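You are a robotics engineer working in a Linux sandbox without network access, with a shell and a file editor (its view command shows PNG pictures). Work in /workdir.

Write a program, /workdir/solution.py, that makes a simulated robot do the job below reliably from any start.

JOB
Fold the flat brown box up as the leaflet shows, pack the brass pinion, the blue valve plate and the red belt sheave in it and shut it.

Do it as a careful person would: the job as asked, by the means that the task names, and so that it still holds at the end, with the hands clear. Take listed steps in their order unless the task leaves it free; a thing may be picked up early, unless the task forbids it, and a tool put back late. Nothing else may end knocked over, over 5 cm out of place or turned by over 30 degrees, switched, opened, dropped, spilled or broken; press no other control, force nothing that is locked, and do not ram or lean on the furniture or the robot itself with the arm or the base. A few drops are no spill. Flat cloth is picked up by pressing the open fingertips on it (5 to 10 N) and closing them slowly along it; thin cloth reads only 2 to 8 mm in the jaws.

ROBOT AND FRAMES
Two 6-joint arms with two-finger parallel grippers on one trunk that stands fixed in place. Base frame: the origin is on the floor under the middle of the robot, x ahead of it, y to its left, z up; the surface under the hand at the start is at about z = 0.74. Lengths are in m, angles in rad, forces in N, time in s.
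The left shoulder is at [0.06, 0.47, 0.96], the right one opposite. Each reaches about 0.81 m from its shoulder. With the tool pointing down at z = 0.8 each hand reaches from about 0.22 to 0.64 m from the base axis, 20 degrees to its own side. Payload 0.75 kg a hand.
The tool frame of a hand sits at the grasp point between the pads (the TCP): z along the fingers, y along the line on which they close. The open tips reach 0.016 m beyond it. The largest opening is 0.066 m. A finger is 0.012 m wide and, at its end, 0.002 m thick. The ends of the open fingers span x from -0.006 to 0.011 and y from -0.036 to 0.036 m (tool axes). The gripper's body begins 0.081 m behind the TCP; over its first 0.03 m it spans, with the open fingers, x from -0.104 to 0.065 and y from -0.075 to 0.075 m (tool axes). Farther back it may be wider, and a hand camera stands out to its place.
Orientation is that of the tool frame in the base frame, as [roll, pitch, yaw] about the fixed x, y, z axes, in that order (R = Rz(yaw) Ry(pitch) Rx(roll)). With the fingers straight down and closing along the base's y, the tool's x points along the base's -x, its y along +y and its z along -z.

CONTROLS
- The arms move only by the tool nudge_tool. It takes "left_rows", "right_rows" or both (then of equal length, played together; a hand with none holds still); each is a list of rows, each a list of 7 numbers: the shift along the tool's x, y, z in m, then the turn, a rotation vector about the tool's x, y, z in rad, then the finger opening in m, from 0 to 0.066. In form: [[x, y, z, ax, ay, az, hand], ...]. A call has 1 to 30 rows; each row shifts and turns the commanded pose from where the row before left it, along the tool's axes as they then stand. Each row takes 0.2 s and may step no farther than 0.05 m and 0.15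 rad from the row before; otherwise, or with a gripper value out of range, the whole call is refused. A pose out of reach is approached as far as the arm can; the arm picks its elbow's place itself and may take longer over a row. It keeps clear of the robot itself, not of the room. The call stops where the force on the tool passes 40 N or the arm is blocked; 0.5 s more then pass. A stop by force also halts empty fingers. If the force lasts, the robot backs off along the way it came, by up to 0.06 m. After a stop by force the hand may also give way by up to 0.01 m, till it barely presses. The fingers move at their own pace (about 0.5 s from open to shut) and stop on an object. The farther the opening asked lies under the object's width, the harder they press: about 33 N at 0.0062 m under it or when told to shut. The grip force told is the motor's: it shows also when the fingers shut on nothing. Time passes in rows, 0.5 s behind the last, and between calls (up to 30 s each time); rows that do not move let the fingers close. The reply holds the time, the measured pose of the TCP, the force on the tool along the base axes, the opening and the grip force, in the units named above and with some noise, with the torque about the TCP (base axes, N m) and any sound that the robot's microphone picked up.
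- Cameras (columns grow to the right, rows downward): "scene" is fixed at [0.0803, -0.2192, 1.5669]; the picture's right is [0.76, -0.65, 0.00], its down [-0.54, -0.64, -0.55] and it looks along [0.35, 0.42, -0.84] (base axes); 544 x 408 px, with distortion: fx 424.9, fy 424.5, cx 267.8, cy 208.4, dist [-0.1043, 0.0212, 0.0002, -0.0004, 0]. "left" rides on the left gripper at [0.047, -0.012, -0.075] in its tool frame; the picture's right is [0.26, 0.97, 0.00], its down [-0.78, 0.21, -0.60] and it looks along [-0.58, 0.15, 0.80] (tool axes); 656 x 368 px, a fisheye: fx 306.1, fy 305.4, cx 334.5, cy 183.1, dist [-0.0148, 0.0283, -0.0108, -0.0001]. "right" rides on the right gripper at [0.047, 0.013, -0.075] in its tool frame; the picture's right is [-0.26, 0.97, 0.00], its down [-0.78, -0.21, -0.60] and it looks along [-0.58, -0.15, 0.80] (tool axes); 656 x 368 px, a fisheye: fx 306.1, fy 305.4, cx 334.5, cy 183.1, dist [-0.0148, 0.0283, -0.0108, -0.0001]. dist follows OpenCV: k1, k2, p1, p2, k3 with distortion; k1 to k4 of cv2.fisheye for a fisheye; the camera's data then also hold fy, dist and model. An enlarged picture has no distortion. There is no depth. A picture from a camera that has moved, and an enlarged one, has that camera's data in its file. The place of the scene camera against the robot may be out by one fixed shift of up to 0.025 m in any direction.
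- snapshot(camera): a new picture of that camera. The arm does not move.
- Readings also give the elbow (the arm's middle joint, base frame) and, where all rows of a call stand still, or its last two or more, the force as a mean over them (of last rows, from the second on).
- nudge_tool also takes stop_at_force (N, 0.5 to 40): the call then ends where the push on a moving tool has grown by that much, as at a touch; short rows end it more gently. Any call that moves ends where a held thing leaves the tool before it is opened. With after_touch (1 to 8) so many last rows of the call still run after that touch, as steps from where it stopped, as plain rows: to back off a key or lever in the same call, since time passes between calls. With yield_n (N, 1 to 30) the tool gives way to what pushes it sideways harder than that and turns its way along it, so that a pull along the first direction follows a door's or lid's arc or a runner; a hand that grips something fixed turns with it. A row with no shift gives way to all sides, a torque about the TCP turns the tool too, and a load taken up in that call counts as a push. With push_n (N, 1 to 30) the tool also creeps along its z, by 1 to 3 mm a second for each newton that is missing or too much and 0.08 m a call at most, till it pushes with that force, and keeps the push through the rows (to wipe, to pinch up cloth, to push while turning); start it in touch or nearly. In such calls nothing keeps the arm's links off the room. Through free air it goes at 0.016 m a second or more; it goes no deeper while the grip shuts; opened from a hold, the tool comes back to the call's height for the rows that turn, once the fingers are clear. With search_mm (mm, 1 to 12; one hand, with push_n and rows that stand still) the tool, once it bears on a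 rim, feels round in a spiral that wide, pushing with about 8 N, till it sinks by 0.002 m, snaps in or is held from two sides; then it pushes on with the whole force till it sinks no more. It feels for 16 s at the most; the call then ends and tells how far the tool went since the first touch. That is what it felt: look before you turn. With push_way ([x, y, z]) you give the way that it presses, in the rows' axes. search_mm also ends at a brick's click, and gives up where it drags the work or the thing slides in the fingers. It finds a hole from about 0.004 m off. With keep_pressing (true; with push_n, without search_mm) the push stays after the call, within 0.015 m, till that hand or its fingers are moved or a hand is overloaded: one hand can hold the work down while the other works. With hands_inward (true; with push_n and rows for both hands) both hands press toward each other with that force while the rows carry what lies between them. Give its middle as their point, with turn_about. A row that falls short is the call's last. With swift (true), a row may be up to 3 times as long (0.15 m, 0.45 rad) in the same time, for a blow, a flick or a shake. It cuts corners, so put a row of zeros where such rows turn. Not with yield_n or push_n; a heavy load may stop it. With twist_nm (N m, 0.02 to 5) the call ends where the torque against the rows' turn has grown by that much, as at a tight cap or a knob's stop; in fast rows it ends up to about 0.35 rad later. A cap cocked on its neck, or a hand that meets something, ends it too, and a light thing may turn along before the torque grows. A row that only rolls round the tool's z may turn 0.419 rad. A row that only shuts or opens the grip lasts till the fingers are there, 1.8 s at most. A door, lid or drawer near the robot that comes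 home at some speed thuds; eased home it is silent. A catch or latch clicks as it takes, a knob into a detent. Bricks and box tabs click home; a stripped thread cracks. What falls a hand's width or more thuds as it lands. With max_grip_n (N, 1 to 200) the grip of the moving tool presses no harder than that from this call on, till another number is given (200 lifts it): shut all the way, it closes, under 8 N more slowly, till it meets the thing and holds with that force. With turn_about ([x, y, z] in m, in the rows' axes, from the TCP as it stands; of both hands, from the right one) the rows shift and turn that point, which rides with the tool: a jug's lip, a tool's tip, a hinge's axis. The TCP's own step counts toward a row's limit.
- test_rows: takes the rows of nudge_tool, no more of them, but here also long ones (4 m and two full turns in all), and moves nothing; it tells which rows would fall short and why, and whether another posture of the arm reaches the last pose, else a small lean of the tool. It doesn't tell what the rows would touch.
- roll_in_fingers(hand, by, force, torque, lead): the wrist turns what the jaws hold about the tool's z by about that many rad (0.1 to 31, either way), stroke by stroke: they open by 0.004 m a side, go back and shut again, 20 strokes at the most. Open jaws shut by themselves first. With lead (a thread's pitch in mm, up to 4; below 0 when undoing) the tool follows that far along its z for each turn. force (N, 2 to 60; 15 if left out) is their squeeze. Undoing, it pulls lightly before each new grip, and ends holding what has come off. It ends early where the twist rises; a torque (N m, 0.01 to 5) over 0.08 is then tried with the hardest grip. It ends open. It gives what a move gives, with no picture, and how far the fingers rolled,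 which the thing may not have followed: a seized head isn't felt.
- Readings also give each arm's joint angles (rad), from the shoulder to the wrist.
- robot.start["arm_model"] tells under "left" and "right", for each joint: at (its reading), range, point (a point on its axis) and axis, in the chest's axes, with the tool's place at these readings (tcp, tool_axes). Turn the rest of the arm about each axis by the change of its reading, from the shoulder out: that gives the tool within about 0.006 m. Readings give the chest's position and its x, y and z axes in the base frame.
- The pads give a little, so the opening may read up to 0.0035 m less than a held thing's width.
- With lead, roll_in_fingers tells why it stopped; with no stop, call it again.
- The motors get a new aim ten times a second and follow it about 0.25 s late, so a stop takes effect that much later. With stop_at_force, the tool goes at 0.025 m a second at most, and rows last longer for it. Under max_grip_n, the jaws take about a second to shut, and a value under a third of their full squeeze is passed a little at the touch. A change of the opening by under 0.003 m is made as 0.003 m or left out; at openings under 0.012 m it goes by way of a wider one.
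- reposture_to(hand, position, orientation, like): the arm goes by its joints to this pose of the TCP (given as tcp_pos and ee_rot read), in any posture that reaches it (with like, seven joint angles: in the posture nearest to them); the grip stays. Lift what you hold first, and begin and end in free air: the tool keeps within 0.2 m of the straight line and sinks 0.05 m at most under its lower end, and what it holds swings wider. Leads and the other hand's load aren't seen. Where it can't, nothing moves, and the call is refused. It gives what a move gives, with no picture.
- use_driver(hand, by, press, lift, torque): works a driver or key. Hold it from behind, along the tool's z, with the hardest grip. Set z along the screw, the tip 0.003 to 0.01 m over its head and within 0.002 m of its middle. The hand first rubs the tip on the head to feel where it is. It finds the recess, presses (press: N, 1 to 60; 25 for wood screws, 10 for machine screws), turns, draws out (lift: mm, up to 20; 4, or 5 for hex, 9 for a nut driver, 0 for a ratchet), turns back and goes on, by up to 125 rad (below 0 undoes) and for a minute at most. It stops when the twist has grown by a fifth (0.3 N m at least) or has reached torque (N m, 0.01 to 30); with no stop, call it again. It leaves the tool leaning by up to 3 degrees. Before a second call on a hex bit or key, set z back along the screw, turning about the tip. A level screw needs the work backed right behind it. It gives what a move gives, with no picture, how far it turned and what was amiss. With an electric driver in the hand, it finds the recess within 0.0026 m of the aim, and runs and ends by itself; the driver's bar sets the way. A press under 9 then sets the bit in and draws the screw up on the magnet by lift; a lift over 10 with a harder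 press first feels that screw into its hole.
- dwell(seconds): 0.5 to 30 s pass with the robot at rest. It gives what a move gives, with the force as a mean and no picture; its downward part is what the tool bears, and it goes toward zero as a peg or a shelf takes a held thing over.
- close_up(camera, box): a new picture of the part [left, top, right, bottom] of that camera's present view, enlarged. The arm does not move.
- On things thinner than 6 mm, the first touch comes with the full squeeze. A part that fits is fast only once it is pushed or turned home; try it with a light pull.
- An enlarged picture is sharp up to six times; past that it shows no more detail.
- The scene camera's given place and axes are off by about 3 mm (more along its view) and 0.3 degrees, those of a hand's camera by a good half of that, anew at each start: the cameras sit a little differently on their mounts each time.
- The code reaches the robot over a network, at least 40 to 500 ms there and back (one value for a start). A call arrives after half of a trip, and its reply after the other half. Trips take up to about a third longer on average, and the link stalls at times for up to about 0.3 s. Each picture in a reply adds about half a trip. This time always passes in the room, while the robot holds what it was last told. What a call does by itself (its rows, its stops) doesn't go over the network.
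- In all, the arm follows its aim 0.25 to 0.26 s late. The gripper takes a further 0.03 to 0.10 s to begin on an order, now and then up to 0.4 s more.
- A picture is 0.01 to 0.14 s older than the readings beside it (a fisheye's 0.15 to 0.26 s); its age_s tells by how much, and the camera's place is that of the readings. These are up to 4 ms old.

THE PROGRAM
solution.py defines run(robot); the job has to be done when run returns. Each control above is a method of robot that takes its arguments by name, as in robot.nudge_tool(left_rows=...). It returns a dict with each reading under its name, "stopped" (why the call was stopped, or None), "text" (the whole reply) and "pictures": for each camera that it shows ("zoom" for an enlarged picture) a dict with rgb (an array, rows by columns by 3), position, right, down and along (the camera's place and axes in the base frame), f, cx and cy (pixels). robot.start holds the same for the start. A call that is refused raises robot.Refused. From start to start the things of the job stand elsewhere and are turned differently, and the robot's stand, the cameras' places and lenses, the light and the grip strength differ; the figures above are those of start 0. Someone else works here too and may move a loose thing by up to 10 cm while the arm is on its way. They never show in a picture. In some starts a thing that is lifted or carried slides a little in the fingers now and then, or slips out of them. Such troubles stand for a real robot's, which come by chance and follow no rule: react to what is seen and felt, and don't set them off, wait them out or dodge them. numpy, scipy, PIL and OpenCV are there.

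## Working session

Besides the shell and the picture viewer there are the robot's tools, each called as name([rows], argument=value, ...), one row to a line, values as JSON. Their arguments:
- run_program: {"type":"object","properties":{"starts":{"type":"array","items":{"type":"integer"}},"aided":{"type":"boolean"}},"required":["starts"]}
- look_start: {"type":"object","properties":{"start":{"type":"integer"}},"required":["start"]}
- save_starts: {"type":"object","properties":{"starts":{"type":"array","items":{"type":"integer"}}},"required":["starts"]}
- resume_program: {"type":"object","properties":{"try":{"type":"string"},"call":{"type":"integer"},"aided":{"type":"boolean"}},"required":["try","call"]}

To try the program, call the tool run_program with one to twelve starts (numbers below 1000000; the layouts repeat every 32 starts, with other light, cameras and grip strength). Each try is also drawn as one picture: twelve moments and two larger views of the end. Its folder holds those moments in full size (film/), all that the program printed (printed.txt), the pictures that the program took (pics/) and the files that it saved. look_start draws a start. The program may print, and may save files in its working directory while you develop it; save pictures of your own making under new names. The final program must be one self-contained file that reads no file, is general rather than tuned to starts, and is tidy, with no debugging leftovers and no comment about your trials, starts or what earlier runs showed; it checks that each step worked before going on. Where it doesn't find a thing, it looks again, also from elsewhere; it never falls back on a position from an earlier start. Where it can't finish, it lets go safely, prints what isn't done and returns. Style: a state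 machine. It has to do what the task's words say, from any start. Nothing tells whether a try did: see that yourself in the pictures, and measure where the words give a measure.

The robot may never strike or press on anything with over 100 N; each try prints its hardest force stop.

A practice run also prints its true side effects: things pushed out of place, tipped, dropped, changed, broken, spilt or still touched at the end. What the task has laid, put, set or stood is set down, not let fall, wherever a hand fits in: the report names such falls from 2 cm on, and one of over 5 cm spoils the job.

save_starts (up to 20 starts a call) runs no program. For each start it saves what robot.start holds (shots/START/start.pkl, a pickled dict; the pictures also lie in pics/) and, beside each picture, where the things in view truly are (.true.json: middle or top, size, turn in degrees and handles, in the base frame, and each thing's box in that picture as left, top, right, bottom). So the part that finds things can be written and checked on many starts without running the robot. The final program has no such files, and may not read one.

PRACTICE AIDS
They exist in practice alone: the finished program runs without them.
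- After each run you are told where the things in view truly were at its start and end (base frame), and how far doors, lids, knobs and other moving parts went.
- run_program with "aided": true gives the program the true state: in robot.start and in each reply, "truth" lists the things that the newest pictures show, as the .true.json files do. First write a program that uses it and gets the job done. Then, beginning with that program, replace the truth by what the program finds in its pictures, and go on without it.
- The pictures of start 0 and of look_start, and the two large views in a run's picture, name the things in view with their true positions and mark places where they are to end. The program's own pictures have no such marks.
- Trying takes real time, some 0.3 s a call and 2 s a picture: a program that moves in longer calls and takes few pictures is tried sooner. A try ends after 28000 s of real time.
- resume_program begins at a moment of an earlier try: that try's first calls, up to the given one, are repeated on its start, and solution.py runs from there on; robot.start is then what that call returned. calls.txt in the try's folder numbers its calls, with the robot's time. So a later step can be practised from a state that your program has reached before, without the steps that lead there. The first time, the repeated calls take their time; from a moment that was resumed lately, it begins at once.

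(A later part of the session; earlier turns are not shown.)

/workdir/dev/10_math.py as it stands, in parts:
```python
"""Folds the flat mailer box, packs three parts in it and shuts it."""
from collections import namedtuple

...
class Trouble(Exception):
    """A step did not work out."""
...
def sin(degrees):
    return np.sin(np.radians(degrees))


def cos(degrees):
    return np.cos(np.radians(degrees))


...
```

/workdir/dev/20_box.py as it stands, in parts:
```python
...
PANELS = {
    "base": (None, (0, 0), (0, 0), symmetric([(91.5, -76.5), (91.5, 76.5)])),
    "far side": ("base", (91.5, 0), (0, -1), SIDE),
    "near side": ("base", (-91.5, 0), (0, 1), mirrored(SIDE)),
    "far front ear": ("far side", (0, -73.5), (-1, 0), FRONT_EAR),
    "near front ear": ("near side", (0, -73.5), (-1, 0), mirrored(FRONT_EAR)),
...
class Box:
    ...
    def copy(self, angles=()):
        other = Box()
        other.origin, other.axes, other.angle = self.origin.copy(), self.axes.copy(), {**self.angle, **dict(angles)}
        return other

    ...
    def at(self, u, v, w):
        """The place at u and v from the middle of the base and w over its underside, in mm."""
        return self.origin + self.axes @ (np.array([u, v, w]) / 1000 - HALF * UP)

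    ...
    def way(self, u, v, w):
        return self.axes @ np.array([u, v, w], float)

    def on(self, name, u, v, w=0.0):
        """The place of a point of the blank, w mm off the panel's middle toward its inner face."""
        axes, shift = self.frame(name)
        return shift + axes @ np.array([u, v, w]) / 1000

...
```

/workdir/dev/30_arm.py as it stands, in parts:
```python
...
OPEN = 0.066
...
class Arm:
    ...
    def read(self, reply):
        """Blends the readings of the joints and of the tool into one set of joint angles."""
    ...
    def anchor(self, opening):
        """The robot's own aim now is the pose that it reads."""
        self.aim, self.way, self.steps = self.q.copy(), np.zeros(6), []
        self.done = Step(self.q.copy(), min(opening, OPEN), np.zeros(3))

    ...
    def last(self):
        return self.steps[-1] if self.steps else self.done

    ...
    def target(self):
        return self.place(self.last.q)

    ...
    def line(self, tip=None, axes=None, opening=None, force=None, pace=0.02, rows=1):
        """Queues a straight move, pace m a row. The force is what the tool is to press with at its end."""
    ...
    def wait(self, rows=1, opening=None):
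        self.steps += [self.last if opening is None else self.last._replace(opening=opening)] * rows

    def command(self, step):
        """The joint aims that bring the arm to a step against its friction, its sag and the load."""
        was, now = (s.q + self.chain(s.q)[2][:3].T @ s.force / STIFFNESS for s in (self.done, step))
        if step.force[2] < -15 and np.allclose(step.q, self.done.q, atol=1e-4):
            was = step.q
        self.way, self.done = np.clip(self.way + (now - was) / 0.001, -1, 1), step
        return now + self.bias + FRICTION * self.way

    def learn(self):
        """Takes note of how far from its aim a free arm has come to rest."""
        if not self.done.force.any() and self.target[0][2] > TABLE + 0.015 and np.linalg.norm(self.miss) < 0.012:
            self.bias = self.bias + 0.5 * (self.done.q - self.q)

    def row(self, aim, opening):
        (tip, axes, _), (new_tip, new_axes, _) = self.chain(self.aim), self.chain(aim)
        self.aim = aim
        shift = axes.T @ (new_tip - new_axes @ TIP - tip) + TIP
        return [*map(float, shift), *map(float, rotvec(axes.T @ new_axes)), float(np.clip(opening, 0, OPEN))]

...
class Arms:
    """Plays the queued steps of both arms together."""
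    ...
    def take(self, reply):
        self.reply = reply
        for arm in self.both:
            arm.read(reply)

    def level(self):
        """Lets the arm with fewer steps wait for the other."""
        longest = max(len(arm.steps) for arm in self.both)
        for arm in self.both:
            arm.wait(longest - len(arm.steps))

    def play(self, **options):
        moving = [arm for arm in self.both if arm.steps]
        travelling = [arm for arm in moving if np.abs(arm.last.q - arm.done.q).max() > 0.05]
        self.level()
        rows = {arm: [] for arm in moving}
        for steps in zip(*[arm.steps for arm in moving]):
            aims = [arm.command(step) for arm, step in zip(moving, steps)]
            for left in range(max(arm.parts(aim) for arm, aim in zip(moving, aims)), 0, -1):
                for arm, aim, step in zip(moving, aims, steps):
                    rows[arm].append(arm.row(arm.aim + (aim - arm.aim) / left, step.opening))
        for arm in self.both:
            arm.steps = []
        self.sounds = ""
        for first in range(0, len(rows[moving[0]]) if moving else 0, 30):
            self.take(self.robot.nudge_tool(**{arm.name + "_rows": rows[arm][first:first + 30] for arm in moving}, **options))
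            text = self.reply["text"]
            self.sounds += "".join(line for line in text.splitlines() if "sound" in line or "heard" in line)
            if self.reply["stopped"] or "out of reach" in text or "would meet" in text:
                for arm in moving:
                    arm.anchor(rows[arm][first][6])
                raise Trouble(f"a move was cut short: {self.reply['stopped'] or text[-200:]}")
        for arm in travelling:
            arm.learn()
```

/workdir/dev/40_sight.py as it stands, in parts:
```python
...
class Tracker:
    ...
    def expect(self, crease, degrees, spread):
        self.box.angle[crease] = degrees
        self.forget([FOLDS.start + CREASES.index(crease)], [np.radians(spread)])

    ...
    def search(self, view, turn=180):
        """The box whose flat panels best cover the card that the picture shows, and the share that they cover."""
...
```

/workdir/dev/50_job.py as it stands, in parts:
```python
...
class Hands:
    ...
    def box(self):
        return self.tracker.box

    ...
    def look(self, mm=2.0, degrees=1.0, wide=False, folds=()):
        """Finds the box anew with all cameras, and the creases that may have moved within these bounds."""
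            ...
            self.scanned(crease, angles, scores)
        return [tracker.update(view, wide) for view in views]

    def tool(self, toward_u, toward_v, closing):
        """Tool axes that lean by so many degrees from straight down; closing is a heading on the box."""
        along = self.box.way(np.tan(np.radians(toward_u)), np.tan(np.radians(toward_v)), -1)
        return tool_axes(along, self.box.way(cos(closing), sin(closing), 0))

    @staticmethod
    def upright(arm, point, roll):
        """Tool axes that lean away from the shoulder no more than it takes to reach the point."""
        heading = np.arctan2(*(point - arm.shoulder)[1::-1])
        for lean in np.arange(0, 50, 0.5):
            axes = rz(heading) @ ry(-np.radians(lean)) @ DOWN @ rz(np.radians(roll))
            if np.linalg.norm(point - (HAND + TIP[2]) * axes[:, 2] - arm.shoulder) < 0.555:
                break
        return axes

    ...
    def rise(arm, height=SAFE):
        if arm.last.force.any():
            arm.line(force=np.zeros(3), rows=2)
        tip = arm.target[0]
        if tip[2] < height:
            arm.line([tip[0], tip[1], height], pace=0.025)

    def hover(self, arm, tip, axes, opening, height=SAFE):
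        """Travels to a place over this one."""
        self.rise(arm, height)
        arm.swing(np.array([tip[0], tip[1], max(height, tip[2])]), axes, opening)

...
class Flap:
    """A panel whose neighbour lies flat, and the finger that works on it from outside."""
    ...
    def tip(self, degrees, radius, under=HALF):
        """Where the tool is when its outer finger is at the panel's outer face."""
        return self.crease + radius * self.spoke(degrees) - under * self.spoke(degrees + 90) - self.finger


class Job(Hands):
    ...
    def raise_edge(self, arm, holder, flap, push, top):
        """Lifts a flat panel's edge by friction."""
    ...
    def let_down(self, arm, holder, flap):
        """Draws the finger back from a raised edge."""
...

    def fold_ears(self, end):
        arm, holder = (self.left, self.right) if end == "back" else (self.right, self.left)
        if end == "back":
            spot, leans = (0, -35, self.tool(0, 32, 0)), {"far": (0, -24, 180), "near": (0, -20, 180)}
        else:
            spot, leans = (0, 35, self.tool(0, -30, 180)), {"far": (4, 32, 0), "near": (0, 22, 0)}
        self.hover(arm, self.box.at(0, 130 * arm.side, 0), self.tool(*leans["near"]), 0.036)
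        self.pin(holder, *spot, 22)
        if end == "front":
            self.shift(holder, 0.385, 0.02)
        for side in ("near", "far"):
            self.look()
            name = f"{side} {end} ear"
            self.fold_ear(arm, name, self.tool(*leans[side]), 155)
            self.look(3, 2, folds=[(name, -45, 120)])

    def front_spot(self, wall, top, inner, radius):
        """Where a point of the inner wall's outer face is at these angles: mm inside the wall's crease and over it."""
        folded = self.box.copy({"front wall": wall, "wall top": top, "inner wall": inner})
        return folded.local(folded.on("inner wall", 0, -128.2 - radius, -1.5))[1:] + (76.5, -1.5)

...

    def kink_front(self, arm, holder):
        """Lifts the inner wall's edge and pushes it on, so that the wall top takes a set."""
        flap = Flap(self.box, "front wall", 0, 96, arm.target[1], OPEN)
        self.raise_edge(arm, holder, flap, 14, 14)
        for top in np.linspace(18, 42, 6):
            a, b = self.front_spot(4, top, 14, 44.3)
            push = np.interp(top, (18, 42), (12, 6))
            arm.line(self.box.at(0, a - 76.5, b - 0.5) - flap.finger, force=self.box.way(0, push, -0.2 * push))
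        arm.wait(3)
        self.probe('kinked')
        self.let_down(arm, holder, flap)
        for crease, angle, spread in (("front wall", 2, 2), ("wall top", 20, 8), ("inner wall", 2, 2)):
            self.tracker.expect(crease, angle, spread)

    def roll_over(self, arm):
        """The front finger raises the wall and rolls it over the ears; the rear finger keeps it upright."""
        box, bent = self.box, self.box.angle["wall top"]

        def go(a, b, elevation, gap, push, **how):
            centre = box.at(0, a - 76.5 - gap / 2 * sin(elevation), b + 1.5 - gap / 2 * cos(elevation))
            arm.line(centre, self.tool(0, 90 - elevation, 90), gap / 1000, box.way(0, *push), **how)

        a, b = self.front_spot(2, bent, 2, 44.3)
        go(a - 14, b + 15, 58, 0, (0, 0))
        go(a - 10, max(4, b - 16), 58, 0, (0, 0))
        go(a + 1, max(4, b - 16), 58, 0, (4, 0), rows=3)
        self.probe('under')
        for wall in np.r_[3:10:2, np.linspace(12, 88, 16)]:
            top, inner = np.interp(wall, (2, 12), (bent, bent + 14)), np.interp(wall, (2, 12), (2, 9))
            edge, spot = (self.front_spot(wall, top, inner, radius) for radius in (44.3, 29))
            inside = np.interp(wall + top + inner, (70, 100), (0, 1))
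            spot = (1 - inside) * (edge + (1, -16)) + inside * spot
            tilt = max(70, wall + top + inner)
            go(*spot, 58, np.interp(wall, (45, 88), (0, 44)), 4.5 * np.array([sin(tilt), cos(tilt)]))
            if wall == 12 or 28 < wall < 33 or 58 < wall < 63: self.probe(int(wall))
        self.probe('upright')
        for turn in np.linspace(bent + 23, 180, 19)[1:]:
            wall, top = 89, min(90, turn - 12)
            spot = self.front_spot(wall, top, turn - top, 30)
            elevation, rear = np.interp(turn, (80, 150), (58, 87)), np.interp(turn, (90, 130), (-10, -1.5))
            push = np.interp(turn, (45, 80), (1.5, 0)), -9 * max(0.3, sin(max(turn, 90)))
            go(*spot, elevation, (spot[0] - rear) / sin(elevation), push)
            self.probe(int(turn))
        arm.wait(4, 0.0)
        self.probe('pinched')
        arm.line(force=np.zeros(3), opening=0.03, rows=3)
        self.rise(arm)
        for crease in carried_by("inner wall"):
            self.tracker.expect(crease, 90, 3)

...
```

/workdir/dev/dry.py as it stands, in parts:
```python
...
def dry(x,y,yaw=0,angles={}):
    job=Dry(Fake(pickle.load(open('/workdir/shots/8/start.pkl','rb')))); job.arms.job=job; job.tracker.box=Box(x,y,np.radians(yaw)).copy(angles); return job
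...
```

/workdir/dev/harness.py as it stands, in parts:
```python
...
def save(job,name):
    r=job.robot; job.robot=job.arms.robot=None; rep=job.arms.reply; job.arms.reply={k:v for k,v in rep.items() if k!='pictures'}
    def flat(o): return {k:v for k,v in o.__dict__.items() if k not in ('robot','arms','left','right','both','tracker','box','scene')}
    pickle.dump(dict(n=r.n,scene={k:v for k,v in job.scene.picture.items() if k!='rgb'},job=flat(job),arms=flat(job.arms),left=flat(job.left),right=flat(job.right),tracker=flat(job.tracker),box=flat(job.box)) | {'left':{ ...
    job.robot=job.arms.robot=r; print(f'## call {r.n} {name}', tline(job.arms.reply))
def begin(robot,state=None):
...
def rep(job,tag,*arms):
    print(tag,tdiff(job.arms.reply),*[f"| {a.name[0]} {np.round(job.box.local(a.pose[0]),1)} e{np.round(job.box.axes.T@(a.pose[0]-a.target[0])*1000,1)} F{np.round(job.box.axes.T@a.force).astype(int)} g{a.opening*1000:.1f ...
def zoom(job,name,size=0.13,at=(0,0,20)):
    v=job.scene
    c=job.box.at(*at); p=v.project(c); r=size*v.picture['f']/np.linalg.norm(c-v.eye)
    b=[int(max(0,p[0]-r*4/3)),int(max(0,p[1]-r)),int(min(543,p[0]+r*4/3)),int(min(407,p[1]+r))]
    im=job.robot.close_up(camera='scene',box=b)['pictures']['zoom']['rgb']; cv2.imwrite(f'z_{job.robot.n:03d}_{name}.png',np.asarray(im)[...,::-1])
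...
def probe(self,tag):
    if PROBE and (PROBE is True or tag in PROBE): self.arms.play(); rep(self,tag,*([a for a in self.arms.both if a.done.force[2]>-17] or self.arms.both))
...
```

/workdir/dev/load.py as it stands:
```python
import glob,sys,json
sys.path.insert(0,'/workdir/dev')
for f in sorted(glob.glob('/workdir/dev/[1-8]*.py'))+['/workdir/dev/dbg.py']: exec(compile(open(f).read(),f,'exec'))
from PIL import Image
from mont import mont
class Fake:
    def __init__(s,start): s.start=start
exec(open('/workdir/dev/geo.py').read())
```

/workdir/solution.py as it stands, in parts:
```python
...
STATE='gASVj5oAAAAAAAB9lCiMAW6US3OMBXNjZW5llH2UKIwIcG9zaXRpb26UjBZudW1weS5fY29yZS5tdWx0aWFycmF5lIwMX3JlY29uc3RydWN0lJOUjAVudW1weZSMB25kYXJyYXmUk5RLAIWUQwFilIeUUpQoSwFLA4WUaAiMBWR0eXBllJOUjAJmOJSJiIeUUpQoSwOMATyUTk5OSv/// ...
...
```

```bash
cd /workdir; python3 - <<'E'
s=open('dev/30_arm.py').read()
a=s.index("    def play(self")
s=s[:a]+'''    def rows(self, moving, plan):
        """One call's rows from the start of the plan, and how many entries of the plan lie behind each."""
        rows, behind = {arm: [] for arm in moving}, []
        for index, entry in enumerate(plan):
            parts = max(arm.parts(aim) for arm, (aim, _) in zip(moving, entry))
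            if len(behind) + parts > 30:
                break
            for left in range(parts, 0, -1):
                for arm, (aim, opening) in zip(moving, entry):
                    rows[arm].append(arm.row(arm.aim + (aim - arm.aim) / left, opening))
            behind += [index + 1] * parts
        return {arm.name + "_rows": rows[arm] for arm in moving}, behind

    def play(self, carrying=False, **options):
        """Card that slips from between the fingers stops a call too; the move then goes on."""
        moving = [arm for arm in self.both if arm.steps]
        travelling = [arm for arm in moving if np.abs(arm.last.q - arm.done.q).max() > 0.05]
        self.level()
        plan = [[(arm.command(step), step.opening) for arm, step in zip(moving, steps)]
                for steps in zip(*[arm.steps for arm in moving])]
        for arm in self.both:
            arm.steps = []
        self.heard, slips = "", 0
        while plan:
            rows, behind = self.rows(moving, plan)
            self.take(self.robot.nudge_tool(**rows, **options))
            text, stop = self.reply["text"], self.reply["stopped"]
            self.heard += "".join(line for line in text.splitlines() if "sound" in line or "heard" in line)
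            if not stop and "out of reach" not in text and "would meet" not in text:
                plan = plan[behind[-1]:]
                continue
            number = re.search(r"row (\\d+)", stop or "")
            reached = behind[min(int(number[1]), len(behind)) - 1 if number else 0] - 1
            if stop and "held thing" in stop and not carrying and slips < 10:
                self.halted(moving, stop)
                for arm in moving:
                    arm.aim = arm.q.copy()
                plan, slips = plan[reached:], slips + 1
                continue
            for arm, (_, opening) in zip(moving, plan[reached]):
                arm.anchor(opening)
            raise Trouble(f"a move was cut short: {stop or text[-200:]}")
        for arm in travelling:
            arm.learn()
'''
open('dev/30_arm.py','w').write(s)
s=open('dev/10_math.py').read()
s=s.replace("from collections","import re\nfrom collections"); open('dev/10_math.py','w').write(s)
s=open('dev/50_job.py').read()
s=s.replace("wall, top = 89, min(90, turn - 12)","wall, top = np.interp(turn, (70, 120), (85, 89)), min(90, turn - 12)")
s=s.replace("np.linspace(12, 88, 16)]","np.linspace(12, 85, 16)]").replace("np.interp(wall, (45, 88), (0, 44))","np.interp(wall, (45, 85), (0, 44))")
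s=s.replace("push = np.interp(turn, (45, 80), (1.5, 0)), -9 * max(0.3, sin(max(turn, 90)))","push = np.interp(turn, (45, 80), (1.5, 0)), -np.interp(turn, (35, 60, 90, 150, 180), (4, 8, 13, 11, 5))")
s=s.replace("            self.probe(int(turn))\n","            if turn > 120 or int(turn) % 3 == 0: self.arms.level(); self.probe(int(turn))\n")
open('dev/50_job.py','w').write(s)
s=open('dev/harness.py').read().replace("job.arms.sounds","job.arms.heard")
s+='''
def halted(self,moving,stop): print('   HALT',stop[:40],[(a.name,np.round(a.force).tolist(),round(a.opening*1000,1)) for a in self.both],[a.name for a in moving])
Arms.halted=halted
'''
open('dev/harness.py','w').write(s)
s=open('dev/dry.py').read().replace("self.sounds","self.heard"); open('dev/dry.py','w').write(s)
E
dev/out | head -8; ls runs/049_start8/*.pkl
dev/mk runs/049_start8/state_*_raised.pkl <<'E'
PROBE=True
def run(robot):
    j=begin(robot,STATE); arm,holder=j.right,j.left
    try:
        j.roll_over(arm); rep(j,'holder',holder)
        j.look(3, 2)
    finally:
        zoom(j,'front'); save(j,'front')
E
```

```text
pushed t=227 fS=82 nS=81 fFE=83 nFE=89 fBE=84 nBE=86 @=[0.384, 0.05]2 | r [   3.  -141.4   10. ] e[-1.6 -0.1 -0.1] F[ -7 -24  10] g66.0 
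lifted t=231 FW=3 WT=12 IW=11 | r [   2.6 -137.2   32.3] e[-2.1  1.6 -1.1] F[ -3 -16  -2] g66.0 
kinked t=233 WT=30 IW=15 @=[0.384, 0.051]2 | r [   4.  -126.3   48. ] e[-0.7 -8.1 -6.7] F[ -7 -14   4] g66.0 
   scan WT best 9.0 [-217, -4, -54, -420, -1051, -1858, -2844, -3920, -5040, -6208, -7374, -8452]
look 122 [367, 63, 125] t=235 d[2 2] dy0.5 @[0.384, 0.051]2 WT=10/8 IW=-1/2
## call 122 raised t=235 [0.384, 0.051, 0.741] y2.0 t0 fS=82 nS=81 fFE=83 nFE=89 fBE=84 nBE=86 WT=10 IW=-1
under t=240 FW=0 WT=8 IW=-1 | r [  -1.6 -172.1    2.7] e[-1.6 -1.3 -2.8] F[ -8 -11   5] g0.0 
12 t=242 WT=28 IW=11 @=[0.385, 0.051]3 | r [  -0.6 -162.3   27.3] e[-0.6 -3.6 -0.2] F[ -5 -10  -2] g0.0 
runs/049_start8/state_122_raised.pkl
runs/049_start8/state_142_front.pkl
```

resume_program(try="049_start8", call=122, aided=true)

```text
start 8: the program ran to its end; ended at 275 s after 25 calls; force stops 0; side effects: sb box is still touched; picture: runs/050_start8/film.png
truly, at the start (base frame, m): flat brown box middle [0.468, 0.15, 0.741], turned 29.0 degrees; brass pinion middle [0.416, -0.27, 0.749], turned 176.0 degrees; flat brown box inside top [0.467, 0.151, 0.743], turned 29.0 degrees; blue valve plate middle [0.653, -0.144, 0.749], turned 161.0 degrees; red belt sheave middle [0.4, -0.167, 0.749], turned -12.0 degrees; flat brown box left front ear middle [0.418, 0.005, 0.741], turned to -0.0 degrees (shut 90.0, open 0.0); flat brown box left side middle [0.368, 0.094, 0.741], turned to 0.0 degrees (shut 90.0, open 0.0); flat brown box left back ear middle [0.32, 0.18, 0.741], turned to 0.0 degrees (shut 90.0, open 0.0); flat brown box back wall middle [0.419, 0.236, 0.741], turned to -0.0 degrees (shut 90.0, open 0.0); flat brown box inner wall middle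 [0.542, 0.018, 0.741], turned to 0.0 degrees (shut 90.0, open 0.0); flat brown box left lid wing middle [0.281, 0.27, 0.741], turned to 0.0 degrees (shut 90.0, open 0.0); flat brown box wall top middle [0.529, 0.041, 0.741], turned to -0.0 degrees (shut 90.0, open 0.0); flat brown box front wall middle [0.517, 0.063, 0.741], turned to -0.0 degrees (shut 90.0, open 0.0); flat brown box lid middle [0.373, 0.318, 0.741], turned to 0.0 degrees (shut 90.0, open 0.0); flat brown box right side middle [0.567, 0.206, 0.741], turned to 0.0 degrees (shut 90.0, open 0.0); flat brown box right back ear middle [0.519, 0.292, 0.741], turned to 0.0 degrees (shut 90.0, open 0.0)
truly, at the end (base frame, m): flat brown box middle [0.384, 0.052, 0.741], turned 3.0 degrees; brass pinion middle [0.416, -0.27, 0.749], turned 176.0 degrees; flat brown box inside top [0.384, 0.054, 0.743], turned 3.0 degrees; blue valve plate middle [0.653, -0.144, 0.749], turned 161.0 degrees; red belt sheave middle [0.4, -0.172, 0.749], turned -9.0 degrees; flat brown box inner wall middle [0.388, -0.031, 0.792], turned to 63.0 degrees (shut 90.0, open 0.0); flat brown box back wall middle [0.379, 0.151, 0.742], turned to 0.0 degrees (shut 90.0, open 0.0); flat brown box wall top middle [0.389, -0.052, 0.781], turned to 42.7 degrees (shut 90.0, open 0.0); flat brown box left back ear middle [0.314, 0.124, 0.765], turned to 86.3 degrees (shut 90.0, open 0.0); flat brown box right back ear middle [0.447, 0.131, 0.765], turned to 84.1 degrees (shut 90.0, open 0.0); flat brown box front wall middle [0.389, -0.038, 0.759], turned to 52.0 degrees (shut 90.0, open 0.0); flat brown box right front ear middle [0.451, -0.02, 0.765], turned to 86.0 degrees (shut 90.0, open 0.0); flat brown box left front ear middle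 [0.324, -0.025, 0.765], turned to 88.7 degrees (shut 90.0, open 0.0); flat brown box left side middle [0.292, 0.047, 0.764], turned to 88.2 degrees (shut 90.0, open 0.0); flat brown box right side middle [0.476, 0.057, 0.764], turned to 88.3 degrees (shut 90.0, open 0.0); flat brown box lid middle [0.374, 0.245, 0.742], turned to -0.0 degrees (shut 90.0, open 0.0)
truly, parts that move: flat brown box left front ear turns from 90 (shut) to 0 (open) degrees: -0 at the start, -0 to 104.6 on the way, 88.7 at the end; flat brown box left side turns from 90 (shut) to 0 (open) degrees: 0 at the start, 0 to 88.3 on the way, 88.2 at the end; flat brown box left back ear turns from 90 (shut) to 0 (open) degrees: 0 at the start, 0 to 86.3 on the way, 86.3 at the end; flat brown box back wall turns from 90 (shut) to 0 (open) degrees: -0 at the start, -0 to -0 on the way, 0 at the end; flat brown box inner wall turns from 90 (shut) to 0 (open) degrees: 0 at the start, -1.5 to 109.4 on the way, 63 at the end; flat brown box left lid wing turns from 90 (shut) to 0 (open) degrees: 0 at the start, 0 to 0 on the way, 0 at the end; flat brown box wall top turns from 90 (shut) to 0 (open) degrees: -0 at the start, -0.1 to 76.6 on the way, 42.7 at the end; flat brown box front wall turns from 90 (shut) to 0 (open) degrees: -0 at the start, -0 to 92.3 on the way, 52 at the end
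under t=240 fS=82 nS=81 fFE=83 nFE=89 fBE=84 nBE=86 WT=8 IW=-2 @=[0.384, 0.051]2 | r [  -2.4 -172.2    2.5] e[-2.4 -1.4 -3. ] F[ -8 -12   6] g0.0 
12 t=242 WT=28 IW=11 @=[0.385, 0.052]3 | r [  -0.6 -162.1   27.5] e[-0.6 -3.4  0. ] F[ -5 -10  -2] g0.0 
31 t=243 FW=17 WT=42 IW=13 | r [  -0.5 -137.4   56.2] e[-0.5  2.5  3.4] F[-1 -4 -6] g0.0 
60 t=245 FW=54 WT=41 IW=10 | r [  -0.4 -103.    74.6] e[-0.4  4.2  3. ] F[-5 -9  3] g17.0 
upright t=247 fFE=88 FW=82 WT=35 IW=8 | r [ -2.1 -80.9  69.8] e[-2.1  5.   2. ] F[-5 -6  3] g43.7 
63 t=249 fFE=101 nFE=100 FW=92 WT=48 IW=10 | r [ -1.7 -72.7  50.6] e[-1.7 -4.1 -5.9] F[-4 -6  8] g42.3 
72 t=250 fFE=106 nFE=105 WT=58 | r [ -1.8 -71.2  44.7] e[-1.8 -4.1 -6.3] F[-4 -6  9] g46.5 
105 t=252 fS=83 nS=83 nFE=104 WT=47 IW=46 | r [  2.7 -64.4  40.8] e[ 2.7 -1.8  7.5] F[-11 -14  23] g44.5 
121 t=254 fS=84 nFE=103 IW=49 | r [  3.1 -61.3  42.8] e[ 3.1  0.6 15. ] F[-13 -17  27] g36.0 
130 t=255 fS=85 nS=84 fFE=105 nFE=102 FW=91 WT=44 IW=59 | r [  2.8 -60.7  41.8] e[ 2.8  1.5 16.1] F[-13 -16  27] g32.5 
138 t=257 fS=86 nS=85 fFE=102 nFE=100 WT=40 IW=71 | r [  2.9 -61.5  40.1] e[ 2.9  2.1 16.5] F[-11 -15  25] g30.7 
146 t=258 fS=88 nS=88 fFE=89 nFE=89 FW=88 WT=76 IW=84 | r [ -4.2 -67.    9.9] e[ -4.2  -1.8 -11.8] F[-6 -6  4] g26.5 
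155 t=259 IW=87 | r [ -4.3 -67.6   8.8] e[ -4.3  -0.5 -10.9] F[-6 -8  4] g22.0 
   HALT stopped in row 1 (right hand): the held  [('left', [-2.0, 2.0, 3.0], 0.0), ('right', [2.0, 2.0, 1.0], 17.5)] ['left', 'right']
163 t=262 fFE=90 nFE=90 FW=89 WT=77 IW=92 | r [ -6.1 -69.5   7.9] e[ -6.1  -0.4 -10.1] F[ 6  9 -4] g18.0 
   HALT stopped in row 1 (right hand): the held  [('left', [-1.0, 1.0, 1.0], 0.0), ('right', [1.0, 3.0, -0.0], 14.3)] ['left', 'right']
171 t=265 FW=90 WT=70 IW=107 | r [ -7.4 -73.9   8.4] e[-7.4 -2.8 -8.5] F[ 0  3 -5] g15.0 
   HALT stopped in row 1 (right hand): the held  [('left', [-0.0, 1.0, 2.0], 0.0), ('right', [-0.0, 2.0, -0.0], 11.0)] ['left', 'right']
180 t=269 IW=108 | r [ -7.3 -72.3   8.7] e[-7.3  1.  -7.7] F[-1  3 -6] g10.5 
pinched t=270 WT=71 IW=109 @=[0.384, 0.052]3 | r [ -7.6 -72.7   8.4] e[-7.6  0.6 -8. ] F[ 7 12 -4] g8.5 
holder t=270  | l [-0.9 39.9  4.5] e[-0.5  0.1 -0.3] F[ 5 -6 20] g0.0 
look 146 [198, 32, 13] t=272 d[2 1] dy0.1 @[0.384, 0.052]3 fS=88/82 nS=88/82 fFE=86/83 nFE=89/84 FW=52/87 WT=43/90(3) IW=63/90(3)
## call 147 front t=272 [0.384, 0.052, 0.741] y3.0 t0 fS=88 nS=88 fFE=86 nFE=89 fBE=84 nBE=86 FW=52 WT=43 IW=63
```

```bash
cd /workdir; python3 - <<'E'
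s=open('dev/30_arm.py').read()
a=s.index("    def rows(self, moving")
s=s[:a]+'''    def rows(self, plan):
        """One call's rows from the start of the plan, and for each row the entry of the plan that it leads to."""
        rows, entries = {arm.name + "_rows": [] for arm in self.both}, []
        for index, entry in enumerate(plan):
            parts = max(arm.parts(aim) for arm, (aim, _) in zip(self.both, entry))
            if len(entries) + parts > 30:
                break
            for left in range(parts, 0, -1):
                for arm, (aim, opening) in zip(self.both, entry):
                    rows[arm.name + "_rows"].append(arm.row(arm.aim + (aim - arm.aim) / left, opening))
            entries += [index] * parts
        return rows, entries

    def play(self, carrying=False, **options):
        """Card that slips from between the fingers stops a call too; the move then goes on."""
        travelling = [arm for arm in self.both if np.abs(arm.last.q - arm.done.q).max() > 0.05]
        idle = [arm for arm in self.both if not arm.steps]
        self.level()
        plan = [[(arm.aim if arm in idle else arm.command(step), step.opening) for arm, step in zip(self.both, steps)]
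                for steps in zip(self.left.steps, self.right.steps)]
        for arm in self.both:
            arm.steps = []
        self.heard, slips = "", 0
        while plan:
            rows, entries = self.rows(plan)
            self.take(self.robot.nudge_tool(**rows, **options))
            text, stop = self.reply["text"], self.reply["stopped"] or ""
            self.heard += "".join(line for line in text.splitlines() if "sound" in line or "heard" in line)
            if not stop and "out of reach" not in text and "would meet" not in text:
                plan = plan[entries[-1] + 1:]
                continue
            row = re.search(r"row (\\d+)", stop)
            plan = plan[entries[min(int(row[1]), len(entries)) - 1 if row else -1]:]
            if carrying or slips > 10 or "held thing" not in stop:
                for arm, (_, opening) in zip(self.both, plan[0]):
                    arm.anchor(opening)
                raise Trouble(f"a move was cut short: {stop or text[-200:]}")
            self.halted(self.both, stop)
            slips += 1
            for arm in self.both:
                arm.aim = arm.q.copy()
        for arm in travelling:
            arm.learn()
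'''
open('dev/30_arm.py','w').write(s)
s=open('dev/50_job.py').read()
s=s.replace("    def fold_ears(self, end):",'''    def square_side(self, arm, side, axes):
        """Pushes a side upright until its ears stand on the base."""
        sign, opening = np.sign(PANELS[side][1][0]), 0.036
        out = self.box.way(sign, 0, 0)
        finger = axes[:, 1] * np.sign(axes[:, 1] @ out) * opening / 2
        outside, against = (self.box.at(sign * u, -40, 38) - finger for u in (109, 93))
        self.hover(arm, outside, axes, opening)
        arm.line(outside, pace=0.015)
        arm.line(against, force=-3 * out, rows=4)
        arm.wait(3)
        self.probe('square')
        arm.line((outside + against) / 2, force=np.zeros(3), rows=2)
        self.rise(arm)
        self.tracker.expect(side, 89, 3)

    def fold_ears(self, end):''')
s=s.replace("if turn > 120 or int(turn) % 3 == 0: self.arms.level(); self.probe(int(turn))","if turn > 150 or round((180 - turn) / (157 - bent) * 18) % 2: self.probe(int(turn))")
s=s.replace("push = np.interp(top, (18, 42), (12, 6))","push = np.interp(top, (18, 42), (14, 10))")
open('dev/50_job.py','w').write(s)
E
dev/mk runs/043_start8/state_111_pre.pkl <<'E'
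PROBE=True
def run(robot):
    j=begin(robot,STATE); arm,holder=j.right,j.left
    try:
        j.square_side(arm,'far side',j.tool(4,32,0)); j.square_side(arm,'near side',j.tool(0,22,0))
        flap = Flap(j.box, "front wall", 0, 96, j.tool(8, 16, 80), OPEN)
        j.hover(arm, flap.tip(0, 0.105), flap.axes, OPEN); j.look()
        j.kink_front(arm, holder)
        j.look(3, 2, folds=[("wall top", 0, 70)]); save(j,'raised')
        j.roll_over(arm)
        j.look(3, 2)
    finally:
        zoom(j,'front'); save(j,'front')
E
```

```text
(no output)
```

resume_program(try="043_start8", call=111, aided=true)

```text
start 8: the program ran to its end; ended at 279 s after 36 calls; force stops 0; side effects: sb box is still touched; picture: runs/051_start8/film.png
truly, at the start (base frame, m): flat brown box middle [0.468, 0.15, 0.741], turned 29.0 degrees; brass pinion middle [0.416, -0.27, 0.749], turned 176.0 degrees; flat brown box inside top [0.467, 0.151, 0.743], turned 29.0 degrees; blue valve plate middle [0.653, -0.144, 0.749], turned 161.0 degrees; red belt sheave middle [0.4, -0.167, 0.749], turned -12.0 degrees; flat brown box left front ear middle [0.418, 0.005, 0.741], turned to -0.0 degrees (shut 90.0, open 0.0); flat brown box left side middle [0.368, 0.094, 0.741], turned to 0.0 degrees (shut 90.0, open 0.0); flat brown box left back ear middle [0.32, 0.18, 0.741], turned to 0.0 degrees (shut 90.0, open 0.0); flat brown box back wall middle [0.419, 0.236, 0.741], turned to -0.0 degrees (shut 90.0, open 0.0); flat brown box inner wall middle [0.542, 0.018, 0.741], turned to 0.0 degrees (shut 90.0, open 0.0); flat brown box left lid wing middle [0.281, 0.27, 0.741], turned to 0.0 degrees (shut 90.0, open 0.0); flat brown box wall top middle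 [0.529, 0.041, 0.741], turned to -0.0 degrees (shut 90.0, open 0.0); flat brown box front wall middle [0.517, 0.063, 0.741], turned to -0.0 degrees (shut 90.0, open 0.0); flat brown box lid middle [0.373, 0.318, 0.741], turned to 0.0 degrees (shut 90.0, open 0.0); flat brown box right side middle [0.567, 0.206, 0.741], turned to 0.0 degrees (shut 90.0, open 0.0); flat brown box right back ear middle [0.519, 0.292, 0.741], turned to 0.0 degrees (shut 90.0, open 0.0)
truly, at the end (base frame, m): flat brown box middle [0.384, 0.05, 0.741], turned 2.0 degrees; brass pinion middle [0.416, -0.27, 0.749], turned 176.0 degrees; flat brown box inside top [0.384, 0.052, 0.743], turned 2.0 degrees; blue valve plate middle [0.653, -0.144, 0.749], turned 161.0 degrees; red belt sheave middle [0.4, -0.172, 0.749], turned -9.0 degrees; flat brown box inner wall middle [0.387, -0.036, 0.793], turned to 75.6 degrees (shut 90.0, open 0.0); flat brown box back wall middle [0.38, 0.149, 0.742], turned to 0.0 degrees (shut 90.0, open 0.0); flat brown box wall top middle [0.388, -0.055, 0.78], turned to 26.8 degrees (shut 90.0, open 0.0); flat brown box right back ear middle [0.447, 0.128, 0.764], turned to 84.1 degrees (shut 90.0, open 0.0); flat brown box left back ear middle [0.315, 0.122, 0.765], turned to 86.3 degrees (shut 90.0, open 0.0); flat brown box front wall middle [0.387, -0.041, 0.759], turned to 52.1 degrees (shut 90.0, open 0.0); flat brown box right front ear middle [0.45, -0.023, 0.764], turned to 86.9 degrees (shut 90.0, open 0.0); flat brown box left front ear middle [0.323, -0.026, 0.765], turned to 88.9 degrees (shut 90.0, open 0.0); flat brown box right side middle [0.476, 0.053, 0.764], turned to 89.5 degrees (shut 90.0, open 0.0); flat brown box left side middle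 [0.292, 0.046, 0.764], turned to 88.6 degrees (shut 90.0, open 0.0); flat brown box lid middle [0.377, 0.243, 0.742], turned to -0.0 degrees (shut 90.0, open 0.0)
truly, parts that move: flat brown box left front ear turns from 90 (shut) to 0 (open) degrees: -0 at the start, -0 to 101.5 on the way, 88.9 at the end; flat brown box left side turns from 90 (shut) to 0 (open) degrees: 0 at the start, 0 to 92 on the way, 88.6 at the end; flat brown box left back ear turns from 90 (shut) to 0 (open) degrees: 0 at the start, 0 to 86.4 on the way, 86.3 at the end; flat brown box back wall turns from 90 (shut) to 0 (open) degrees: -0 at the start, -0 to -0 on the way, 0 at the end; flat brown box inner wall turns from 90 (shut) to 0 (open) degrees: 0 at the start, 0 to 131.5 on the way, 75.6 at the end; flat brown box left lid wing turns from 90 (shut) to 0 (open) degrees: 0 at the start, 0 to 0 on the way, 0 at the end; flat brown box wall top turns from 90 (shut) to 0 (open) degrees: -0 at the start, -0.1 to 57.3 on the way, 26.8 at the end; flat brown box front wall turns from 90 (shut) to 0 (open) degrees: -0 at the start, -0 to 91 on the way, 52.1 at the end
-5 -20  10] g66.0 
lifted t=239 FW=3 WT=13 IW=12 | r [   3.  -137.1   34.2] e[-1.6  1.7  0.8] F[ -2 -16  -2] g66.0 
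kinked t=241 FW=4 WT=23 IW=53 | r [   2.1 -106.7   59.9] e[-2.5 11.5  5.3] F[ -3 -11   3] g66.0 
   scan WT best 24.0 [-1779, -1484, -1119, -596, 0, -426, -1414, -2567, -3814, -5086, -6316, -7455]
look 124 [386, 68, 116] t=243 d[1 2] dy0.2 @[0.384, 0.05]2 nFE=89/84(4) WT=8/28 IW=25/3
## call 124 raised t=243 [0.384, 0.05, 0.741] y2.0 t0 fS=91 nS=89 fFE=83 nFE=89 fBE=84 nBE=86 FW=1 WT=8 IW=25
under t=248 FW=0 WT=8 IW=26 | r [  -3.6 -165.1   13.8] e[-3.6 -0.3  1.5] F[ -9 -14   8] g0.0 
12 t=250 FW=10 WT=18 IW=47 | r [  -3.5 -139.3   42.5] e[-3.5  5.9  3.6] F[-3 -4 -5] g0.0 
31 t=252 fS=89 FW=28 WT=20 IW=48 | r [  -3.5 -121.2   59.2] e[-3.5  1.7 -0.2] F[ 0 -4 -5] g0.0 
60 t=254 fS=87 fFE=86 FW=58 WT=19 IW=46 | r [ -2.5 -93.3  71. ] e[-2.5  2.   0.8] F[-5 -8  4] g17.0 
upright t=256 fFE=89 FW=82 WT=18 IW=45 | r [ -2.8 -71.7  62.7] e[-2.8  3.7  1.3] F[-6 -7  5] g44.0 
57 t=257 fFE=88 FW=78 WT=22 IW=58 | r [ -3.1 -70.5  55.7] e[-3.1 -0.8 -4.6] F[-3 -3  7] g39.5 
72 t=259 fFE=89 FW=86 WT=19 IW=50 | r [ -2.7 -62.7  57.8] e[-2.7  4.3  6.9] F[-6 -6 20] g44.0 
86 t=260 fFE=90 nFE=90 FW=91 WT=18 IW=48 | r [ -2.9 -57.4  58.3] e[-2.9  7.5 16.6] F[-11 -12  27] g47.0 
100 t=262 nS=88 fFE=101 nFE=102 WT=20 IW=53 | r [ -2.3 -55.9  55.3] e[-2.3  7.1 20.5] F[ -9 -10  21] g48.0 
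115 t=263 fS=88 fFE=89 nFE=89 FW=87 WT=25 IW=116 | r [ -5.1 -68.   16.1] e[ -5.1  -6.  -13.8] F[-4 -6  4] g40.5 
129 t=264 FW=88 WT=24 IW=122 | r [ -7.2 -65.5  11.8] e[ -7.2  -3.4 -14. ] F[-6 -6  4] g32.8 
144 t=265 fFE=90 nFE=90 FW=89 WT=23 IW=128 | r [ -7.2 -66.2   8.9] e[ -7.2  -1.5 -13.4] F[-7 -7  3] g27.5 
151 t=266 fS=89 nS=89 FW=90 IW=132 | r [ -6.9 -66.9   7.5] e[ -6.9  -0.7 -13.2] F[-7 -7  4] g24.3 
158 t=268 WT=27 IW=131 | r [ -7.  -68.    6.2] e[ -7.   -0.2 -12.8] F[ 7 12 -4] g21.5 
165 t=269 WT=33 IW=130 | r [ -7.1 -69.3   4.8] e[ -7.1   0.3 -12.9] F[ 9 15 -5] g18.7 
172 t=271 FW=91 WT=40 IW=128 | r [ -7.2 -71.    4.6] e[ -7.2   0.4 -12.1] F[10 16 -6] g15.8 
180 t=272 WT=48 IW=125 | r [ -7.1 -72.7   4.4] e[ -7.1   0.5 -12. ] F[ 9 15 -8] g12.3 
pinched t=274 fS=90 nS=90 WT=57 IW=122 | r [ -7.1 -74.7   4.5] e[ -7.1  -1.4 -11.9] F[ 6 12 -9] g8.5 
look 146 [334, 65, 15] t=276 d[2 2] dy0.3 @[0.384, 0.05]2 fS=90/91 fFE=87/84 nFE=89/83(4) FW=52/90(3) WT=27/90(3) IW=76/90(3)
## call 147 front t=276 [0.384, 0.05, 0.741] y2.0 t0 fS=90 nS=89 fFE=87 nFE=89 fBE=84 nBE=86 FW=52 WT=27 IW=76
```

```bash
cd /workdir; python3 - <<'E'
s=open('dev/50_job.py').read()
a=s.index("    @staticmethod\n    def front_push"); b=s.index("        arm.wait(4, 0.0)")
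s=s[:a]+'''    def kink_front(self, arm, holder):
        """Lifts the inner wall's edge and pushes it on, so that the wall top takes a set."""
        flap = Flap(self.box, "front wall", 0, 96, arm.target[1], OPEN)
        self.raise_edge(arm, holder, flap, 14, 12)
        for share in np.linspace(0, 1, 11)[1:]:
            a, b = self.front_spot(*np.array([4, 10, 8]) + share * np.array([8, 35, 5]), 44.3)
            push = np.interp(share, (0, 0.3, 1), (14, 10, 7)), np.interp(share, (0, 0.3, 1), (-0.5, 0.5, 0))
            arm.line(self.box.at(0, a - 76.5, b - 0.5) - flap.finger, force=self.box.way(0, *push))
        arm.wait(3)
        self.probe('kinked')
        self.let_down(arm, holder, flap)
        for crease, angle, spread in (("front wall", 2, 2), ("wall top", 20, 8), ("inner wall", 2, 2)):
            self.tracker.expect(crease, angle, spread)

    def roll_over(self, arm):
        """The front finger raises the wall and rolls it over the ears; the rear finger keeps it upright."""
        box, bent = self.box, self.box.angle["wall top"]

        def go(a, b, elevation, gap, push, **how):
            centre = box.at(0, a - 76.5 - gap / 2 * sin(elevation), b + 1.5 - gap / 2 * cos(elevation))
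            arm.line(centre, self.tool(0, 90 - elevation, 90), gap / 1000, box.way(0, *push), **how)

        a, b = self.front_spot(2, bent, 2, 44.3)
        go(a - 14, b + 15, 58, 0, (0, 0))
        go(a - 10, max(4, b - 16), 58, 0, (0, 0))
        go(a + 1, max(4, b - 16), 58, 0, (4, 0), rows=3)
        self.probe('under')
        for wall in np.r_[3:10:2, np.linspace(12, 88, 16)]:
            top, inner = np.interp(wall, (2, 12), (bent, bent + 14)), np.interp(wall, (2, 12), (2, 9))
            edge, spot = (self.front_spot(wall, top, inner, r) for r in (44.3, np.interp(wall, (50, 80), (29, 22))))
            inside = np.interp(wall + top + inner, (70, 100), (0, 1))
            spot = (1 - inside) * (edge + (1, -16)) + inside * spot
            tilt = max(70, wall + top + inner)
            go(*spot, 58, np.interp(wall, (45, 88), (0, 66)), 4.5 * np.array([sin(tilt), cos(tilt)]))
            if wall == 12 or 28 < wall < 33: self.probe(int(wall))
        self.probe('upright')
        for turn in np.linspace(bent + 23, 180, 21)[1:]:
            top = min(92, turn - 12)
            spot = self.front_spot(90, top, turn - top, np.interp(turn, (105, 140), (22, 29)))
            elevation, rear = np.interp(turn, (80, 150), (58, 87)), np.interp(turn, (85, 100, 130), (-30, -12, -1.5))
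            push = np.interp(turn, (35, 55, 120, 180), (6, 10, 10, 8)) * np.array([max(0, cos(turn)), -max(0.3, sin(turn))])
            go(*spot, elevation, min(66, (spot[0] - rear) / sin(elevation)), push)
            if turn > 160 or round((180 - turn) / (157 - bent) * 20) % 2: self.probe(int(turn))
'''+s[b:]
open('dev/50_job.py','w').write(s)
E
grep -n '' runs/051_start8/printed.txt | head -5 | cut -c1-200
dev/mk runs/043_start8/state_111_pre.pkl <<'E'
PROBE=True
def run(robot):
    j=begin(robot,STATE); arm,holder=j.right,j.left
    try:
        j.square_side(arm,'far side',j.tool(4,32,0)); j.square_side(arm,'near side',j.tool(0,22,0))
        flap = Flap(j.box, "front wall", 0, 96, j.tool(8, 16, 80), OPEN)
        j.hover(arm, flap.tip(0, 0.105), flap.axes, OPEN); j.look(); save(j,'square')
        j.kink_front(arm, holder)
        j.look(3, 2, folds=[("wall top", 0, 70)]); save(j,'raised')
        j.roll_over(arm)
        j.look(3, 2)
    finally:
        zoom(j,'front'); save(j,'front')
E
```

```text
1:square t=221 fS=92 nS=81 fFE=83 nFE=89 fBE=84 nBE=86 @=[0.384, 0.05]2 | r [ 73.5 -40.3  31.5] e[-1.6 -0.9 -5.6] F[14  9 -6] g37.0 
2:square t=225 fS=91 nS=92 | r [-73.3 -42.4  35.9] e[ 1.7 -2.4 -2.1] F[-8 -6  2] g36.5 
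3:look 117 [403, 67, 134] t=230 d[2 3] dy0.2 @[0.384, 0.05]2 fS=91/91 nS=89/86
4:pushed t=235 nS=89 | r [   3.1 -141.7   10.1] e[-1.5 -0.4  0. ] F[ -5 -20  10] g66.0 
5:lifted t=239 FW=3 WT=13 IW=12 | r [   3.  -137.1   34.2] e[-1.6  1.7  0.8] F[ -2 -16  -2] g66.0 
```

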